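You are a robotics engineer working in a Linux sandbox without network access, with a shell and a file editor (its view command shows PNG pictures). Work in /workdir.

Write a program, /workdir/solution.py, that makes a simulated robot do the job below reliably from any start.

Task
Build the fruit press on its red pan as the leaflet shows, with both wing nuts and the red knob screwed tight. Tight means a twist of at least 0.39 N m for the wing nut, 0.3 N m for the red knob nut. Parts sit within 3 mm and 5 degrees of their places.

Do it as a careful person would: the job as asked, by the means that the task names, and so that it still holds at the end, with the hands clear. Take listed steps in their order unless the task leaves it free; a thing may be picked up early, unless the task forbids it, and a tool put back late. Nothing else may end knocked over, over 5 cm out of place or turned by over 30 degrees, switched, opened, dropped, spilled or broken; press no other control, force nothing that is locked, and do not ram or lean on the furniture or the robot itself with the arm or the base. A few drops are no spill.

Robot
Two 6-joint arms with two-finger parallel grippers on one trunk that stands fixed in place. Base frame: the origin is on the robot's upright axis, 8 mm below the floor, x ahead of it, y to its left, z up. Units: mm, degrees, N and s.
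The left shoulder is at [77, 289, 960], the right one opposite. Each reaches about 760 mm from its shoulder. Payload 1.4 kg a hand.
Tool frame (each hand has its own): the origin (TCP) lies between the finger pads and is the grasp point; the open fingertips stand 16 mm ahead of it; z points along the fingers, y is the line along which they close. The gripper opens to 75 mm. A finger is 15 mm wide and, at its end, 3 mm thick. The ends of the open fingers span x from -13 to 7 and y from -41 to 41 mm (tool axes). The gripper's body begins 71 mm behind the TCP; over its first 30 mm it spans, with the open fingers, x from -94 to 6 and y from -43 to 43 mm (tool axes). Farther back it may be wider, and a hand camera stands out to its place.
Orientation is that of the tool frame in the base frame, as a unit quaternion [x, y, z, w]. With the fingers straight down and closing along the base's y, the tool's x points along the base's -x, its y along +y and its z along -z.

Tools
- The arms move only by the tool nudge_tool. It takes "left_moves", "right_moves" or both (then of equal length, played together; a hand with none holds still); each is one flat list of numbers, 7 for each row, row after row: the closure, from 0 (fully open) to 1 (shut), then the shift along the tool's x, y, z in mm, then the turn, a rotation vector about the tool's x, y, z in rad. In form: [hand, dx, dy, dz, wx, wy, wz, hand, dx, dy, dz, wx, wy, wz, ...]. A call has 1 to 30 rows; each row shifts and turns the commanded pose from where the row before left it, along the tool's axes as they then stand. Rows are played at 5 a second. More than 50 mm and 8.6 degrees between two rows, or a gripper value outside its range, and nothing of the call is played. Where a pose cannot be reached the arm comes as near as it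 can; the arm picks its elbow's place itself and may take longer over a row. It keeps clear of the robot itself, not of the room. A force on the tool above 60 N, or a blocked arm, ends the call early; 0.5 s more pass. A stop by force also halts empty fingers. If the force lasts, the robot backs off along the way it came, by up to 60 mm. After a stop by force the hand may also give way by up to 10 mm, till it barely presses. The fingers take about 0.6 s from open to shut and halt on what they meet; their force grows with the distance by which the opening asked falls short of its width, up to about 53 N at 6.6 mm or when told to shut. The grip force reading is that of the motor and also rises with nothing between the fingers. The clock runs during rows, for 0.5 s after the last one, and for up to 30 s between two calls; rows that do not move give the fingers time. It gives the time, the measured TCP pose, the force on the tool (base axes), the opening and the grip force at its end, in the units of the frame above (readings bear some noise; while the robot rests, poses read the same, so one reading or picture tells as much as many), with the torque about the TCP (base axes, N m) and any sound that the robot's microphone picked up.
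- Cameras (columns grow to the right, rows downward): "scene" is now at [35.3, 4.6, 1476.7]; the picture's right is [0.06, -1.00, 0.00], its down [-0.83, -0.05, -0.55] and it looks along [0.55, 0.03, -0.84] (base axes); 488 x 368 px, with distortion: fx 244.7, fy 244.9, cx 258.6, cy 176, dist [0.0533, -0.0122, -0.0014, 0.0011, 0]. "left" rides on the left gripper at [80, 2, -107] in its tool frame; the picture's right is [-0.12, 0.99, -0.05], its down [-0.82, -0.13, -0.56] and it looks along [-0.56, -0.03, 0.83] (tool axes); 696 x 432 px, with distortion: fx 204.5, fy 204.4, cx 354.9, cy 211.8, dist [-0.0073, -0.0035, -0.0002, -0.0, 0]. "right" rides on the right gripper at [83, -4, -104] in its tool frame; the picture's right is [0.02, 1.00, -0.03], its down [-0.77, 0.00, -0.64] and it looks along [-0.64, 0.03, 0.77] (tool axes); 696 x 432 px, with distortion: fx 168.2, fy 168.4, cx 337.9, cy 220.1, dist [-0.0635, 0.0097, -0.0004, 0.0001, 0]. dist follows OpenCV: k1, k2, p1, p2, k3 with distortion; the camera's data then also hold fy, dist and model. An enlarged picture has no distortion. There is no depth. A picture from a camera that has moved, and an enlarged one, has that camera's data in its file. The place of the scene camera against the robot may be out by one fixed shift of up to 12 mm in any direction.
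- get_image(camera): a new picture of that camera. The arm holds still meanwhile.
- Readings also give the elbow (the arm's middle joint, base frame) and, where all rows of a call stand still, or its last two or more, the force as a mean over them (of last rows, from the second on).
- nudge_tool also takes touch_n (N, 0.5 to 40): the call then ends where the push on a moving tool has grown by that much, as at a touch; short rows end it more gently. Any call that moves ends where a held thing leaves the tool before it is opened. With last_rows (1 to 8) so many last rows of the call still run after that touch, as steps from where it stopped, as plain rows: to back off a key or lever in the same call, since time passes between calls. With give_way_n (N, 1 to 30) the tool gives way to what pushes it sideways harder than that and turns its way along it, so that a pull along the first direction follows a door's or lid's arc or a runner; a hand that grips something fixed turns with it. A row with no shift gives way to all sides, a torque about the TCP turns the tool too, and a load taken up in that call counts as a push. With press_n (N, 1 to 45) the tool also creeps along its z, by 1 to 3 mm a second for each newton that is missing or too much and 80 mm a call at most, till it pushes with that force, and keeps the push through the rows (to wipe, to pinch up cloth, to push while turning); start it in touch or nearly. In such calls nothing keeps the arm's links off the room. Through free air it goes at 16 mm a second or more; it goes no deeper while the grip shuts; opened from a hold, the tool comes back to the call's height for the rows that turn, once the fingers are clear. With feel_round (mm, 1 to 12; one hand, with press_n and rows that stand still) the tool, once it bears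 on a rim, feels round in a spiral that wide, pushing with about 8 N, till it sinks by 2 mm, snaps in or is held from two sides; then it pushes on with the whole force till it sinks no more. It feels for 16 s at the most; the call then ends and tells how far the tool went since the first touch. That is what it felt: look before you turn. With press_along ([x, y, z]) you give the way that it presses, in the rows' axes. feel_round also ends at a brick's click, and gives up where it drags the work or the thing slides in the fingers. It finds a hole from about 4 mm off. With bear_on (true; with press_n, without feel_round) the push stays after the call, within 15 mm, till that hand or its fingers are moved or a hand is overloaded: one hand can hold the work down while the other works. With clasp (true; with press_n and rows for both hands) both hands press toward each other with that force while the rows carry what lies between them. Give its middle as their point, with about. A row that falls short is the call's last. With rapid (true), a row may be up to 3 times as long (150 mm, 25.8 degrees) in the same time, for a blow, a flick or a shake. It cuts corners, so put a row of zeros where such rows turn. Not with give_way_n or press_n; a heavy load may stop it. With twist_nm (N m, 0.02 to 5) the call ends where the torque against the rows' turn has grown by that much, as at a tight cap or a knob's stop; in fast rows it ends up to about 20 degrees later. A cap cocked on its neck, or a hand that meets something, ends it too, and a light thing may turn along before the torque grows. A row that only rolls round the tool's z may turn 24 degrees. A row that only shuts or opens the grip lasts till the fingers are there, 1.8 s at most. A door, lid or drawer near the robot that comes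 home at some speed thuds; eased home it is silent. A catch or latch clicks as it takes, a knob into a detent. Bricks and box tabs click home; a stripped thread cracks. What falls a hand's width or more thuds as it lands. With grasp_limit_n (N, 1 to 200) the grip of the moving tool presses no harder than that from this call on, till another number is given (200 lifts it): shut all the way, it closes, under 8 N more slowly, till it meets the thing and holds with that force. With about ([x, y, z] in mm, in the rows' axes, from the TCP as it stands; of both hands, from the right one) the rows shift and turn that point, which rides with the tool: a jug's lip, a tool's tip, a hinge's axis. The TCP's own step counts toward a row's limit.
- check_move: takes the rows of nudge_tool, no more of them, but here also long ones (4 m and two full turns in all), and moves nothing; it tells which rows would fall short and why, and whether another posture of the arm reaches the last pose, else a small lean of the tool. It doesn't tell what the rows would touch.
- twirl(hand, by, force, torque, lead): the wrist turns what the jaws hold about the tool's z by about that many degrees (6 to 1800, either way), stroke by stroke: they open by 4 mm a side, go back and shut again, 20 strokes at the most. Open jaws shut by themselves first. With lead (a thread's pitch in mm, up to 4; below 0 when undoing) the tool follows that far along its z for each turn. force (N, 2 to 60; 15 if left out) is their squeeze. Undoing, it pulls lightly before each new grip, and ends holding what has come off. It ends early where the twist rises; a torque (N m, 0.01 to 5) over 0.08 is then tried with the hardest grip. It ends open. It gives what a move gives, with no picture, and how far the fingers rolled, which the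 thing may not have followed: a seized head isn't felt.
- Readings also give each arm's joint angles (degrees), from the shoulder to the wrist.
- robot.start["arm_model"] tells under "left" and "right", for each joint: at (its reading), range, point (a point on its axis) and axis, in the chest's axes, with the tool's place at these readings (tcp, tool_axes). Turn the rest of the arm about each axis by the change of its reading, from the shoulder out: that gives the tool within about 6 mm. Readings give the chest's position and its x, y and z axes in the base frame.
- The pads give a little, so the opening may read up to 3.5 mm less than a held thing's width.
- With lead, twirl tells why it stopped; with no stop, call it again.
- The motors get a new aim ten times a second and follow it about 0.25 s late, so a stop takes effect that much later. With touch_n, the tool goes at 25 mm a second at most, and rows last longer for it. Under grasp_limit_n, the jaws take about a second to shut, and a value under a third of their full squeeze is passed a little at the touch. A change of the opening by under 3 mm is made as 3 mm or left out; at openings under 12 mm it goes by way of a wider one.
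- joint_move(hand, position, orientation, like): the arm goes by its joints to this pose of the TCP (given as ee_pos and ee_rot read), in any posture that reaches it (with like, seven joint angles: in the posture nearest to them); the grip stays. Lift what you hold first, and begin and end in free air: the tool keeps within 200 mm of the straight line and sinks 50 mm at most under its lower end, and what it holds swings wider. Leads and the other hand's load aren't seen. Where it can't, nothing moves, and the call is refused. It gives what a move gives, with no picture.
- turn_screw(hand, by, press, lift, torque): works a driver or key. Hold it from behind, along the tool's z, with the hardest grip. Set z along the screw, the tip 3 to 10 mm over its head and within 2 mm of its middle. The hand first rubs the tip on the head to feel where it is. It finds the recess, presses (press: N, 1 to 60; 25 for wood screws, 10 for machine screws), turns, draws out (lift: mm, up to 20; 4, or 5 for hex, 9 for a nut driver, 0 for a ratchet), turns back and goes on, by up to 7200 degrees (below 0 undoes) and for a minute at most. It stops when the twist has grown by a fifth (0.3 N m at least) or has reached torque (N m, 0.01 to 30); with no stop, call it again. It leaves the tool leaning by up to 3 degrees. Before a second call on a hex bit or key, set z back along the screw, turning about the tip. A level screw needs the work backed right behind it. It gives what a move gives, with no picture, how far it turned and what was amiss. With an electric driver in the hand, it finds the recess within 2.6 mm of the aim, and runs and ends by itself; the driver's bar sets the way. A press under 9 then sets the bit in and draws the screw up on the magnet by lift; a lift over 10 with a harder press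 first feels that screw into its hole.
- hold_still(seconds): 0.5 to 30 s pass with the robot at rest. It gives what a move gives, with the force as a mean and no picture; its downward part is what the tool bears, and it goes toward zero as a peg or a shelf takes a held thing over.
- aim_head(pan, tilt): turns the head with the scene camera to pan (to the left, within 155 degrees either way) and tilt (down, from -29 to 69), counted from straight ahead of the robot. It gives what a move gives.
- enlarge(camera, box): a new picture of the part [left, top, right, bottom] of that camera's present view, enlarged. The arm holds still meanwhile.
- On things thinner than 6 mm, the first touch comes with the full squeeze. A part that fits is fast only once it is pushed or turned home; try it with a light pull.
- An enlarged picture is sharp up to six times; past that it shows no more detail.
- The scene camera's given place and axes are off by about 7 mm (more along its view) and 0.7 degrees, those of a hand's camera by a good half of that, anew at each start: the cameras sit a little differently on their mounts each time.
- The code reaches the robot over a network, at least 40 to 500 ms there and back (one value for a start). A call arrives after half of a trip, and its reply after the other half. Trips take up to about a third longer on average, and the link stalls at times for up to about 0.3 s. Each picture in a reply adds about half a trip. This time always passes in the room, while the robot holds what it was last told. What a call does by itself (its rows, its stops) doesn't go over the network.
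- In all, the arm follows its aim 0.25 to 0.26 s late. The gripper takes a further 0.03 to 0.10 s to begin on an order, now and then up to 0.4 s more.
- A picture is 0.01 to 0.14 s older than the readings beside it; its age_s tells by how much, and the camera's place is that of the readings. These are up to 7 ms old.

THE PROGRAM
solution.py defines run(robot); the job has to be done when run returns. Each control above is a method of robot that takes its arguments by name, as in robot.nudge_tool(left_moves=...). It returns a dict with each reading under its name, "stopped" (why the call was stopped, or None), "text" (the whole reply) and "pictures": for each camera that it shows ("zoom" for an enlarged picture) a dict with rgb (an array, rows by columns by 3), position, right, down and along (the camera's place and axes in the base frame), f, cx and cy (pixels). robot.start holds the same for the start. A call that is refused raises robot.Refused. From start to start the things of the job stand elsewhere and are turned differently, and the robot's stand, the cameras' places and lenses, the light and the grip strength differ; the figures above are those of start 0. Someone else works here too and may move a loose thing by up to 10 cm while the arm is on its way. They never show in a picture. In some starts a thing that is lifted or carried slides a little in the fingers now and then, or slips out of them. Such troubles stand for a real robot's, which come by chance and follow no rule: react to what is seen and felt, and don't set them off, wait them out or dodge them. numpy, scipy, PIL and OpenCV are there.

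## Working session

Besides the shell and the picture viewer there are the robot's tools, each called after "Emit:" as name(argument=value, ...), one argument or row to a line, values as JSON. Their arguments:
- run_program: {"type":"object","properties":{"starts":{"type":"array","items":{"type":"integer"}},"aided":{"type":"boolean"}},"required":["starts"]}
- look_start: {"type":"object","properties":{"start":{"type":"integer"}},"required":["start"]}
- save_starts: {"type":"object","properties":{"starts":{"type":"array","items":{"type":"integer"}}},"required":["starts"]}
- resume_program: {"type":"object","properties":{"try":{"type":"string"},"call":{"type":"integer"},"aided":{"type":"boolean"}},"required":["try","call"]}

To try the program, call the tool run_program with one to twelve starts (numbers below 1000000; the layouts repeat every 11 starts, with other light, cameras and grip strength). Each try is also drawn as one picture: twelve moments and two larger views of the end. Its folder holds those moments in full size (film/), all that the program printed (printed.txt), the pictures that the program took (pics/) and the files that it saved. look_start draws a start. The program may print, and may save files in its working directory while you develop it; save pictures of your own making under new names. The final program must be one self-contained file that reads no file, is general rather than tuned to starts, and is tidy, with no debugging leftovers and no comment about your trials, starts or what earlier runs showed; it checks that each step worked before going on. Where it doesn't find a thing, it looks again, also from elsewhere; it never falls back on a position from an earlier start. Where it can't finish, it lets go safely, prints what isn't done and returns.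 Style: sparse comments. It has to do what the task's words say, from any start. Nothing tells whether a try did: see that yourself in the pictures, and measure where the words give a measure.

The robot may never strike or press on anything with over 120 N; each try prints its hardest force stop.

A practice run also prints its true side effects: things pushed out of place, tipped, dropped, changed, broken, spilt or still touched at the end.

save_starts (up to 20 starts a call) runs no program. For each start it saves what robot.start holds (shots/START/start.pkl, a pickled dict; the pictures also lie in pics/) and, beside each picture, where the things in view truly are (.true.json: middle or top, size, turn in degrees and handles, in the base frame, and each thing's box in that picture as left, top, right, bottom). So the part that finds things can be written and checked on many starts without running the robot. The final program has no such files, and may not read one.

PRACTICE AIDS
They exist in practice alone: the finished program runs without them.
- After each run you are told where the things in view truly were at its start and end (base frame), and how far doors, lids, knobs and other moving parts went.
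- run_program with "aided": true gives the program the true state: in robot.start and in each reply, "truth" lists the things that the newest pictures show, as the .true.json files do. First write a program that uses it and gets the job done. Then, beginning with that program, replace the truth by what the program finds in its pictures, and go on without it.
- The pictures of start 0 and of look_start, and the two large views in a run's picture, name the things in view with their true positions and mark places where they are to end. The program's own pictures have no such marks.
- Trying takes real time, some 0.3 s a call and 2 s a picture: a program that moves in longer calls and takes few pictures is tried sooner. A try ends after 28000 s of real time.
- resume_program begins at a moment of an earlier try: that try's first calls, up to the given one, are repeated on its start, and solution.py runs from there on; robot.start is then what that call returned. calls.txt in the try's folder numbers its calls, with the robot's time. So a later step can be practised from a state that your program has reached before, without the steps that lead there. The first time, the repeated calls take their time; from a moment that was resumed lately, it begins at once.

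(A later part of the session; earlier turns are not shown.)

```bash
cd /workdir && sed -n '/MOVE hoop/,/^ 545/p' runs/034_start11/log.txt | grep -v "standing\|anchor" | cut -c1-130 | head -50; sed -n '/MOVE nut/,$p' runs/034_start12/log.txt | grep -v "swing\|STROKE\|anchor\| pan \[" | cut -c1-250 | sed -n '1,/Traceback/p' | tail -32
```

```text
 426   758   914 MOVE hoop [403.1 364.9 752.8] left direct cost 2.7 tilt 30 w 2.7 short 20.0
 433   774   924     descended [ 0.8  0.7 -0.3][-0.1 -0.1  0. ] [-0.5  0.9  0. ]
 434   775   926     gripped 2.0 [0.8 0.7 0.9] [ 0.4 -0.2  1.9]
 438   780   934     in_hand q0.64 s2.0 [-0.1 -1.6  2.2][ 0.6 -0.2 -0. ]
 441   788   941     aimed [ 0.2  0.2 -1.5] [ 3.8 -1.4 -0.4]
 443   794   955     SHAKEN
 443   794   955     sink 81.9 [0.1 0.3 1.2] [ 1.  -1.9 -0.2] 2.0
 444   796   958     sink 51.0 [-0.   0.1 -3.8] [-0.3 -1.2 -0.7] 2.0
 445   798   963     sink 20.0 [-0.7  0.1 -2.7] [-3.1 -0.1  0.2] 2.0
 450   801   970   SEATED hoop q0.64 s2.1 [-0.9 -0.4 20.1][-4.4  2.   0.6]
 450   801   970 TROUBLE the hoop doesn't sit in its place ['<module>', 'run', 'persist', '<lambda>', 'finish', 'fill']
 450   801   970 STATE 450 to recover
 466   810   987 STATE 466 recovered
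 466   810   987 MOVE hoop [568.1  80.2 857.1] left direct cost 6.5 tilt 38 w 2.7 short 18.0
 473   829   998     descended [-0.1 -0.6  0.2][-0.1 -0.1 -0.1] [-0.4  0.2  0.5]
 474   831  1001     gripped 1.6 [0.3 0.1 1.4] [-0.6  0.5  1.5]
 478   833  1009     in_hand q0.61 s2.0 [0.9 0.2 1.1][ 0.5 -0.  -0.4]
 482   843  1018     aimed [-0.2 -0.4  0.7] [ 1.6  0.3 -0.6]
 483   845  1020     sink 81.9 [ 0.2 -0.1  0.6] [ 1.7 -0.8 -1. ] 1.6
 484   847  1024     sink 49.9 [-0.1 -0.1  0. ] [ 1.1  0.1 -0.7] 1.6
 485   849  1028     sink 18.0 [-0.7  0.7 -4.7] [-0.8 -0.5  0.9] 1.6
 490   852  1036   SEATED hoop q0.62 s2.0 [-0.8 -0.5 19.7][-5.1  1.6  0.6]
 490   852  1036 TROUBLE the hoop doesn't sit in its place ['<module>', 'run', 'persist', '<lambda>', 'finish', 'fill']
 490   852  1036 STATE 490 to recover
 506   861  1053 STATE 506 recovered
 506   861  1054 MOVE hoop [567.8  80.  856.8] left STAGE cost 3.2 tilt 38 w 2.7 short 0.0
 514   883  1066     descended [-0.3  0.4 -1.2][0.1 0.2 0. ] [-0.6 -0.6  0.1]
 515   884  1068     gripped 1.6 [ 0.5  0.8 -0.8] [-0.8  0.1  0.5]
 519   890  1078     in_hand q0.57 s2.6 [0.2 0.  0.3][-0.1  0.6  0.2]
 520   894  1080     aimed [0.9 0.5 0.2] [-0.2 -1.2 -0.5]
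 521   896  1082     sink -2.5 [-2.5 -0.5 -5.2] [-1.1  0.7  3.2] 1.6
 523   899  1084 MOVE hoop [403.1 364.9 752.8] left direct cost 3.7 tilt 30 w 2.7 short 20.0
 530   908  1091     descended [-0.6  0.8 -0.7][0.1 0.1 0. ] [-0.1 -0.1  0.1]
 531   910  1093     gripped 2.0 [-0.7  0.8 -0.3] [-0.5  0.   0.7]
 535   915  1102     in_hand q0.66 s2.0 [ 1.2 -0.2  0.7][ 0.6  0.6 -0.3]
 537   921  1107     aimed [ 0.5  0.1 -1.3] [-0.9  0.9 -2.1]
 538   924  1109     sink 81.9 [ 0.1  0.1 -1.9] [ 0.5  0.2 -0.7] 2.0
 539   925  1112     sink 51.0 [-0.1  0.3 -2. ] [ 0.9 -1.2 -0.1] 2.0
 540   927  1115     sink 20.0 [-0.9  0.4 -3.4] [ 0.3 -0.7  0.1] 2.0
 561   939  1139 MOVE hoop [567.8  79.9 856.7] left direct cost 8.5 tilt 53 w 2.7 short 21.1
 569   960  1150     descended [ 0.1 -0.1 -0.1][-0.   0.1 -0.1] [-0.3  1.3 -0.1]
 570   962  1153     gripped 2.0 [ 1.  -0.2  0.5] [-0.8  0.2  0.3]
 574   964  1160     in_hand q0.60 s2.0 [ 0.9 -0.5  0.5][ 0.3  0.  -0.8]
 578   973  1167     aimed [-0.1  0.5 -0.7] [-0.3  0.5 -0.9]
 579   976  1170     sink 81.9 [ 0.7  0.7 -1. ] [ 0.2  0.2 -0.7] 2.0
 580   977  1173     sink 51.5 [ 0.5  0.5 -1.6] [ 0.4 -0.6 -1.7] 2.0
 581   979  1176     sink 21.1 [-0.5  1.  -2.8] [-0.3  0.3 -0.1] 2.0
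 586   982  1182   SEATED hoop q0.60 s2.0 [-0.8 -0.6 19.2][-4.7  2.2  0.5]
 586   982  1182 TROUBLE the hoop doesn't sit in its place ['<module>', 'run', 'persist', '<lambda>', 'finish', 'fill']
 586   982  1182 STATE 586 to recover
 538  1072  1384   SEATED nut q0.61 s1.8 [-0.2 -0.4 -1.1][ -0.2  -0.7 140.5]
 541  1080  1406     descended [-0.3  0.1  1.3][ 0.  -0.1 -0.2] [-0.1 -0.1  0.2]
 549  1089  1443   SEATED nut q0.61 s1.8 [-0.2 -0.1 -1.3][  0.2  -0.2 119.8]
 549  1089  1443   BORE 0.61 held 5.2 [-0.3  0.6  0.9][-0.1  0.4  0.3] [-1.   0.7  0.4]
 552  1100  1469 STATE 552 
 552  1100  1473 MOVE nut [ 171.4 -235.2  748.1] right STAGE cost 9.3 tilt -15 w 19.5 short 0.0
 558  1117  1482     standing q0.71 s0.2 [-0.4 -0.1  0. ][-0.   0.  -1.3]
 561  1123  1485     descended [ 1.   0.7 -1.4][-0.  -0.3 -0.2] [0.6 0.  4.7]
 562  1125  1487     gripped 19.1 [ 1.3  1.4 -0.9] [-0.3  0.   2.5]
 566  1130  1495     in_hand q0.57 s1.8 [-3.5  0.1  1.3][  0.8 -26.4  -3.2]
 567  1133  1496   !! nudge_tool None ['right hand out of reach, approached as far as the arm can: row 4 (row 4: joint 4 at its end (1 is at the shoulder); short by 2.0 mm and 6.0 degrees)']
 568  1134  1497 TROUBLE the arm fell short ['fill', 'put_down', 'aim', 'settle', 'run']
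 568  1134  1497 STATE 568 to recover
 569  1140  1506   !! nudge_tool None ["right hand out of reach, approached as far as the arm can: row 20 (row 20: the arm would meet the robot's body; short by 3.0 mm and 0.0 degrees)", 'the right forearm leant on something, up to 34 N']
 570  1140  1514   !! joint_move None ['the right forearm leant on something, up to 22 N']
 570  1140  1514 TROUBLE the arm fell short ['recover', 'free_hands', 'put_down', 'travel', 'run']
 570  1140  1514 STATE 570 to recover
 571  1144  1530   !! nudge_tool None ['the right forearm leant on something, up to 39 N']
 571  1144  1530 TROUBLE the arm touched something ['recover', 'free_hands', 'put_down', 'travel', 'run']
 571  1144  1530 STATE 571 to recover
 572  1147  1547   !! nudge_tool stopped in row 12 (right hand): the arm was blocked; the commanded pose is now the measured one ['the right forearm leant on something, up to 43 N', 'stopped in row 12 (right hand): the arm was blocked; the commanded 
 572  1147  1547 TROUBLE the arm touched something ['recover', 'free_hands', 'put_down', 'travel', 'run']
 572  1147  1547 STATE 572 to recover
 573  1151  1562   !! nudge_tool None ['the right forearm leant on something, up to 37 N']
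 573  1151  1562 TROUBLE the arm touched something ['recover', 'free_hands', 'put_down', 'travel', 'run']
 573  1151  1562 STATE 573 to recover
 574  1155  1583   !! nudge_tool None ['the right forearm leant on something, up to 37 N']
 574  1155  1583 TROUBLE the arm touched something ['recover', 'free_hands', 'put_down', 'travel', 'run']
 574  1155  1583 STATE 574 to recover
 575  1157  1594   !! nudge_tool None ['right hand out of reach, approached as far as the arm can: row 5 (row 5: joint 4 at its end (1 is at the shoulder); short by 16.0 mm and 0.0 degrees)', 'the right forearm leant on something, up to 47 N']
 576  1158  1595 TROUBLE the arm fell short ['recover', 'free_hands', 'put_down', 'travel', 'run']
 576  1158  1595 Traceback (most recent call last):
```

```bash
cd /workdir && ls && wc -l src/*.py
```

```text
build.py
dev
log.txt
mont.py
pics
runs
shots
solution.py
src
src_bak1
start0
tmp
   268 src/arm.py
   187 src/fit.py
    13 src/head.py
   353 src/job.py
   133 src/kin.py
    24 src/main.py
   434 src/plan.py
   142 src/screw.py
   144 src/shapes.py
   157 src/solid.py
   292 src/survey.py
   260 src/view.py
  2407 total
```

```bash
cd /workdir && cat src/job.py
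```

```text
CAMERAS = ("scene", *SIDE)
HOVER, ATTEMPTS = 8.0, 7
THREAD = {"nut": 5.0, "knob": 5.0}


class Eyes:
    """Everything that is found out by looking."""

    def __init__(self, rig, world):
        self.rig, self.world = rig, world
        self.bench = box_around(rig, "scene", self.space([[230, -600], [850, 600]]), 6)

    def space(self, area):
        return np.vstack([oblong(*np.ravel(area, "F"), self.world.table + z) for z in (0, 90)])

    def overview(self):
        return mosaic(self.rig, *self.bench, 950)

    def survey(self):
        rig, world = self.rig, self.world
        world.things.clear()
        shots, scene = tour(rig), self.overview()
        world.clutter = calibrate(rig, shots, scene)
        for arm, _, _, view in shots:
            tool = view.pose @ inv(arm.mount)
            view.blocks = jaws(tool, arm.width) + [(arm.palm, tool)]
        views = [scene] + [view for _, _, _, view in shots]
        world.find_plinth(views)
        for view in views:
            view.blocks.append((PLINTH, world.plinth))
        world.find_pan(scene, views)
        rig.rebase(world.level(views))
        for kinds in ALIKE[:3]:
            world.find(kinds, views, BENCH, 0.4)
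        rig.rebase(world.level(views))
        for least, spare in (0.47, 5), (0.36, 25):
            for kinds in ALIKE:
                world.find(kinds, views, BENCH, least, spare)
        return views

    def blocks(self):
        return [(PLINTH, self.world.plinth)] + [block for arm in self.rig.arms.values() for block in arm.blocks()]

    def look(self, points, names=CAMERAS):
        """Enlarged views of the points from those cameras that face them."""
        rig, views, blocks = self.rig, [], self.blocks()
        for name in names:
            x, y, depth = apply(inv(rig.camera(name)), points.mean(axis=0))
            if name == "scene" or np.all(np.abs([x, y]) * rig.lens[name]["f"] < 0.6 * depth * np.array(rig.lens[name]["size"])):
                views.append(enlarged(rig, name, *box_around(rig, name, points, 6)))
                views[-1].blocks = blocks
        return views

    def anchor(self, views, far=False):
        """Follows the press if it has moved, and corrects each view so that the press fits it."""
        world = self.world
        press, blocks, place = world.press(), world.blocks(*world.built()), world.pan.pose
        places = place @ upright([0, 0, 0], np.radians(np.arange(-45, 46, 3) if far else [0, -2, 2, -4, 4]))
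        starts = [place, *hunches(press, places, views, *((3, 42, 3) if far else (1.5, 10, 2)), blocks)]
        spread = [5, 5, 0.5 if len(views) == len(CAMERAS) else 0.01, 1e-4, 1e-4, 0.05]
        fit = likeliest(press, starts, views, spread, blocks, widths=(3, 2, 1.2, 0.7)[not far:])
        if fit.quality < 0.35 - 0.03 * world.doubt("pan", place):
            world.letdowns.append(("pan", place))
            raise Trouble("the press is not where it was")
        if norm(gap(fit.pose, place) * [1, 1, 1, 0, 0, 90]) > 1.6 and fit.seen > 0.3:
            world.move_press(place := fit.pose)
        for view in () if far else views:
            seen = refine(press, place, [view], [0.8] * 3 + [0.004] * 3, blocks, (2.5, 1.5, 0.8, 0.5), view.pose)
            view.pose = place @ inv(seen.pose) @ view.pose
        return fit

    def in_hand(self, arm, thing, views, scope):
        """Where a held part is; it can only have slid and turned between the pads."""
        frame, blocks = arm.tool() @ pose(PAD), self.world.blocks(thing)
        step = 2.5 / norm(thing.corners() - frame[:3, 3]).max()
        places = frame @ pose(r=rot_y(np.arange(-5 * scope, 5 * scope + 1) * step)) @ inv(frame) @ thing.pose
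        starts = [*raised(thing.pose, [0, -2.5, -5]),
                  *hunches(thing.shape, places, views, 1.2, 4 + 6 * scope, 2 + scope, blocks, frame[:3, ::2].T)]
        return likeliest(thing.shape, starts, views, [3, 1.5, 3, 0.03, 0.06, 0.03], blocks, frame=frame)

    def standing(self, thing, views):
        """Where a part is that should be within a few millimetres of its last place."""
        blocks, places, lean = self.world.blocks(thing), thing.variants(1), 0.03 if tipped(thing.pose) else 0.004
        starts = [thing.pose, *hunches(thing.shape, places, views, 1.2, 5, 2, blocks)]
        return likeliest(thing.shape, starts, views, [2, 2, 0.7, lean, lean, 0.1 if len(places) > 1 else 1e-4], blocks)

    def seated(self, thing, spot, names=CAMERAS):
        """Where a part is that should have slid down to a spot on the press."""
        place, own = self.world.pan.pose @ spot, inv(self.world.pan.pose) @ thing.pose
        views = self.look(np.vstack([apply(place, thing.shape.corners) - 15 * UP, thing.corners() + 25 * UP]), names)
        self.anchor(views)
        place, own, blocks = self.world.pan.pose @ spot, self.world.pan.pose @ own, self.world.blocks(thing)
        starts = [*raised(place, np.arange(0, 26, 2.5)), own]
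        if thing.kind == "nut":
            places = (raised(place, np.arange(-1, 9, 1.5))[:, None] @ upright([0, 0, 0], turns("nut", 6))).reshape(-1, 4, 4)
            starts = [own, *places[np.argsort(-scan(thing.shape, places, views, 1.0, 1).max(axis=(1, 2)))[:6]]]
        return likeliest(thing.shape, starts, views, [0.5, 0.5, 2, 0.02, 0.02, 0.1 if thing.kind == "nut" else 0.02], blocks)


class Job:
    def __init__(self, robot):
        self.rig, self.world = Rig(robot), World()
        self.eyes = Eyes(self.rig, self.world)
        self.move = self.grip = self.spot = self.last = None

    def target(self, height=0.0):
        return raised(self.world.pan.pose @ self.spot, height)

    def tips(self, height):
        """Where the points of the held part should be that have to find their way in."""
        two = self.move.thing.kind in ("ring", "hoop", "beam")
        return apply(self.target(height), [[-ROD, 0, 0], [ROD, 0, 0]] if two else [[0, 0, 0]])

    def holding(self):
        """Follows the held part, and tells whether the jaws still stand at its width."""
        arm = self.move.arm
        self.move.thing.pose = arm.tool() @ inv(self.grip)
        return -5 < arm.width - self.move.grasp.width < 3.5

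    def check(self, stopped=None):
        if self.move and not self.holding():
            raise Trouble(f"the {self.move.thing.kind} is not in the fingers as it should be")
        if stopped:
            raise Trouble(f"the arm was stopped ({stopped})")

    def travel(self, arm, target):
        points, load = arm.skin(max(arm.width, 75 * (1 - arm.closure))), None
        if self.move and self.move.arm is arm:
            load = self.move.thing
            points = np.vstack([points, apply(inv(self.grip), load.shape.skin)])
        balls = arm.other.balls(arm.other.tool())
        rows = route(arm, Relief(self.world, load), balls, arm.true_pose(arm.wish), target, points)
        arm.goal = target
        self.check(arm.run(rows))

    def withdraw(self, arm, move=None):
        if norm(gap(target := lookout(arm, self.world, move), arm.tool())[:3]) > 30:
            self.travel(arm, target)
            arm.open_to(75)

    def stand_by(self):
        across = max(self.rig.arms.values(), key=lambda arm: SIDE[arm.hand] * arm.tool()[1, 3])
        with contextlib.suppress(Trouble):
            self.withdraw(across)
        self.withdraw(across.other)
        self.withdraw(across)

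    def descend(self, arm, target, height):
        """Brings the open fingers straight down to a pose."""
        arm.settle(raised(target, height), 1.5)
        free = arm.force
        arm.trim()
        self.check(arm.glide(raised(target, 3), 10))
        for _ in range(3):
            arm.trim()
            self.check(arm.glide(target, 2))
            if norm(arm.miss()) < 2.5 or norm(arm.force - free) > 7:
                break
        if norm(arm.miss()) > 6:
            raise Trouble("the fingers have met something")

    def pick(self, move):
        arm, thing, grasp = move.arm, move.thing, move.grasp
        self.withdraw(arm.other, move)
        self.last, thing.pose = move, move.source
        height = thing.corners()[:, 2].max() - apply(thing.pose @ grasp.approach, PAD)[2] + 20
        arm.open_to(grasp.opening)
        self.travel(arm, raised(thing.pose, height) @ grasp.approach)
        fit = self.eyes.standing(thing, self.eyes.look(thing.around(10), (arm.hand, "scene")))
        if fit.quality < 0.39 - 0.04 * self.world.doubt(thing.kind, thing.pose):
            raise Trouble(f"the {thing.kind} is no longer where it was")
        thing.pose = fit.pose
        self.descend(arm, thing.pose @ grasp.approach, height)
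        arm.open_to(0, 2)
        slip = arm.miss() @ arm.goal[:3, :3] * [1, 0, 1]
        self.move, self.grip, self.spot = move, grasp.tool @ pose(-slip), inv(self.world.pan.pose) @ move.target
        if not self.holding():
            self.move = None
            arm.open_to(grasp.opening, 1)
            raise Trouble(f"the fingers have missed the {thing.kind}")

    def sight(self, anchored=True):
        """Measures how the part sits in the hand, and tells whether it has slid there."""
        arm, thing = self.move.arm, self.move.thing
        self.check()
        for scope, least in (1, 0.38), (3, 0.25):
            views = self.eyes.look(np.vstack([thing.corners() + scope * shift for shift in [*polygon(12, -25, 4), 5 * UP]]))
            if anchored:
                self.eyes.anchor(views)
            fit = self.eyes.in_hand(arm, thing, views, scope)
            if merit(fit) > least:
                change = gap(pose(-PAD) @ inv(self.grip) @ inv(fit.pose) @ arm.tool() @ pose(PAD), np.eye(4))
                thing.pose, self.grip = fit.pose, inv(fit.pose) @ arm.tool()
                return norm(change * [1, 0, 1, 0, 55, 0]) > 5
        raise Trouble(f"the {thing.kind} can't be seen in the fingers")

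    def sink(self, height, speed, within):
        """Lowers the part to a height above its target, shaking it if it hangs; tells whether it got there."""
        arm, tips = self.move.arm, self.tips(height)
        self.check(arm.glide(self.target(height) @ self.grip, speed))
        if -arm.miss(tips)[:, 2].min() > within:
            self.check(arm.shake(tips.mean(axis=0), 4))
        return -arm.miss(tips)[:, 2].min() < within

    def aim(self, height, within=0.8):
        """Holds the part over its target."""
        self.move.arm.settle(self.target(height) @ self.grip, within, self.tips(height))

    def let_go(self):
        arm, thing, width = self.move.arm, self.move.thing, self.move.grasp.width
        self.move = None
        arm.open_to(ajar(max(width, arm.width)), 1)
        depth = thing.corners()[:, 2].max() - apply(arm.tool(), PAD)[2]
        self.check(arm.glide(drawn_in(arm, raised(arm.goal, [depth + 22]))[0], 10))

    def put_down(self):
        """Stands the part on the table."""
        thing = self.move.thing
        self.travel(self.move.arm, self.target(25) @ self.grip)
        with contextlib.suppress(Trouble):
            self.sight(False)
        self.aim(12, 2)
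        self.sink(-2.5, 4, 15)
        self.let_go()
        thing.pose = self.target()

    def insert(self, seat):
        """Feeds the held part into its seat, trying again a little to one side if it lands on an edge."""
        move, short = self.move, self.move.short
        self.travel(move.arm, self.target(seat.entry + HOVER + 6) @ self.grip)
        for probe in np.vstack([np.zeros((2, 3)), polygon(2, 0, 6)[[0, 3, 1, 4, 2, 5]]]):
            if self.sight():
                (cost,), (short,) = rate(move.arm, Relief(self.world, move.thing), self.target([0]) @ self.grip,
                                         move.grasp.width + 3, seat.entry + HOVER, seat.drop + 4)
                if np.isinf(cost):
                    raise Trouble(f"the {seat.kind} has slid too far in the fingers")
                self.aim(seat.entry + HOVER, 2)
                self.sight()
            self.grip = pose(probe) @ self.grip
            self.aim(seat.entry + HOVER)
            height = max(seat.entry - 10, short, THREAD.get(seat.kind, 0))
            if self.sink(height, 4, 5):
                break
            self.sink(seat.entry + HOVER, 8, 15)
        else:
            raise Trouble(f"the {seat.kind} doesn't go in")
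        end = THREAD.get(seat.kind, short if short > 0.5 else -1.5)
        for height in np.linspace(height, end, int((height - end) / 40) + 2)[1:]:
            if not self.sink(height, 10, 6):
                self.sight()
                if not self.sink(height, 10, 6):
                    move.arm.relax()
                    break
        self.let_go()

    def fill(self, planner, seat):
        """Brings a part to the seat, by way of a stop if the grasp has to be changed."""
        world = self.world
        loose = [thing for thing in world.of(seat.kind) if not thing.seat]
        if not loose:
            raise Trouble(f"no {seat.kind} is to be found")
        while True:
            move, direct = planner.next_move(loose, seat)
            try:
                self.pick(move)
                if direct:
                    self.insert(seat)
                    break
                self.put_down()
            except Trouble:
                planner.shun(move.grasp)
                raise
        thing, fit = move.thing, self.eyes.seated(move.thing, self.spot)
        thing.pose, doubt = fit.pose, world.doubt(seat.kind, fit.pose)
        if merit(fit) < 0.3 - 0.05 * doubt or world.proud(thing, seat) > 1.5 * THREAD.get(seat.kind, 0) + 2.7 + doubt:
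            raise Trouble(f"the {seat.kind} doesn't sit in its place")
        thing.seat, self.last = seat, None

    def free_hands(self):
        """Stands whatever is held on the table and brings both hands clear."""
        if self.move and (self.holding() or self.move.arm.width > 3):
            self.move = self.move._replace(grasp=self.move.grasp._replace(width=self.move.arm.width + 1))
            self.spot = inv(self.world.pan.pose) @ refuge(self.world, self.move, self.grip)
            self.put_down()
        self.move = None
        for arm in self.rig.arms.values():
            if arm.closure == 1 and arm.width > 1:
                arm.relax()
                arm.open_to(arm.width + 10, 1)
        self.stand_by()

    def seek(self, spots, views):
        """Looks for missing parts around the spots and then all over the table, from afar and from closer by."""
        world, arms = self.world, self.rig.arms
        for spot, side in itertools.product([*spots, *itertools.product((690, 330), (-430, -10, 410))], (0, -1, 1)):
            if not any(map(world.missing, COUNTS)):
                break
            area = (np.array(spot[:2]) + [[-210], [210]]).clip(*BENCH)
            arm = arms["left" if spot[1] > 0 else "right"]
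            if side:
                self.withdraw(arm.other)
                self.travel(arm, vantage(arm, world, np.r_[area.mean(axis=0), world.table], side))
            views = views + self.eyes.look(self.eyes.space(area), [arm.hand] if side else SIDE)
            for kinds in ALIKE:
                world.find(kinds, views, area, 0.42, 10, bool(world.backdrop))
        for lying, kinds in itertools.product((bool(world.backdrop), True), ALIKE):
            world.find(kinds, views, BENCH, 0.3, 20, lying)

    def survey(self):
        """Calibrates the arms and finds all parts."""
        views = self.eyes.survey()
        self.seek([], views)
        for kind in COUNTS:
            if not self.world.of(kind):
                raise Trouble(f"no {kind} is to be found")
        self.world.tidy()
        self.world.find_flats(views[0])
        self.world.remember(views[0])

    def recover(self):
        """Frees the hands, and finds the press and every loose part anew."""
        world, eyes, suspect = self.world, self.eyes, self.last and self.last.thing
        if self.last:
            world.letdowns.append((suspect.kind, self.last.source))
        self.free_hands()
        views = [eyes.overview(), *eyes.look((suspect or world.pan).around(60), SIDE)]
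        views[0].blocks, views[0].fresh = eyes.blocks(), world.changes(views[0])
        eyes.anchor(views, far=True)
        lost = []
        for thing in world.loose():
            fit = eyes.standing(thing, views)
            if thing is suspect and fit.quality > 0.55 and fit.seen > 0.15:
                thing.pose = fit.pose
            elif thing is suspect or (fit.quality < 0.4 and fit.seen > 0.5):
                lost.append((thing, fit))
        for thing, _ in lost:
            world.things.remove(thing)
        self.last = None
        self.seek([thing.at for thing, _ in lost], views)
        world.things += [thing for thing, fit in lost if world.missing(thing.kind) and merit(fit) > 0.2]

    def persist(self, step):
        """Tries a step again, after a new look at everything, until it works."""
        for attempt in range(ATTEMPTS):
            try:
                if attempt and self.world.backdrop:
                    self.recover()
                return step()
            except Trouble:
                if attempt == ATTEMPTS - 1:
                    raise
```

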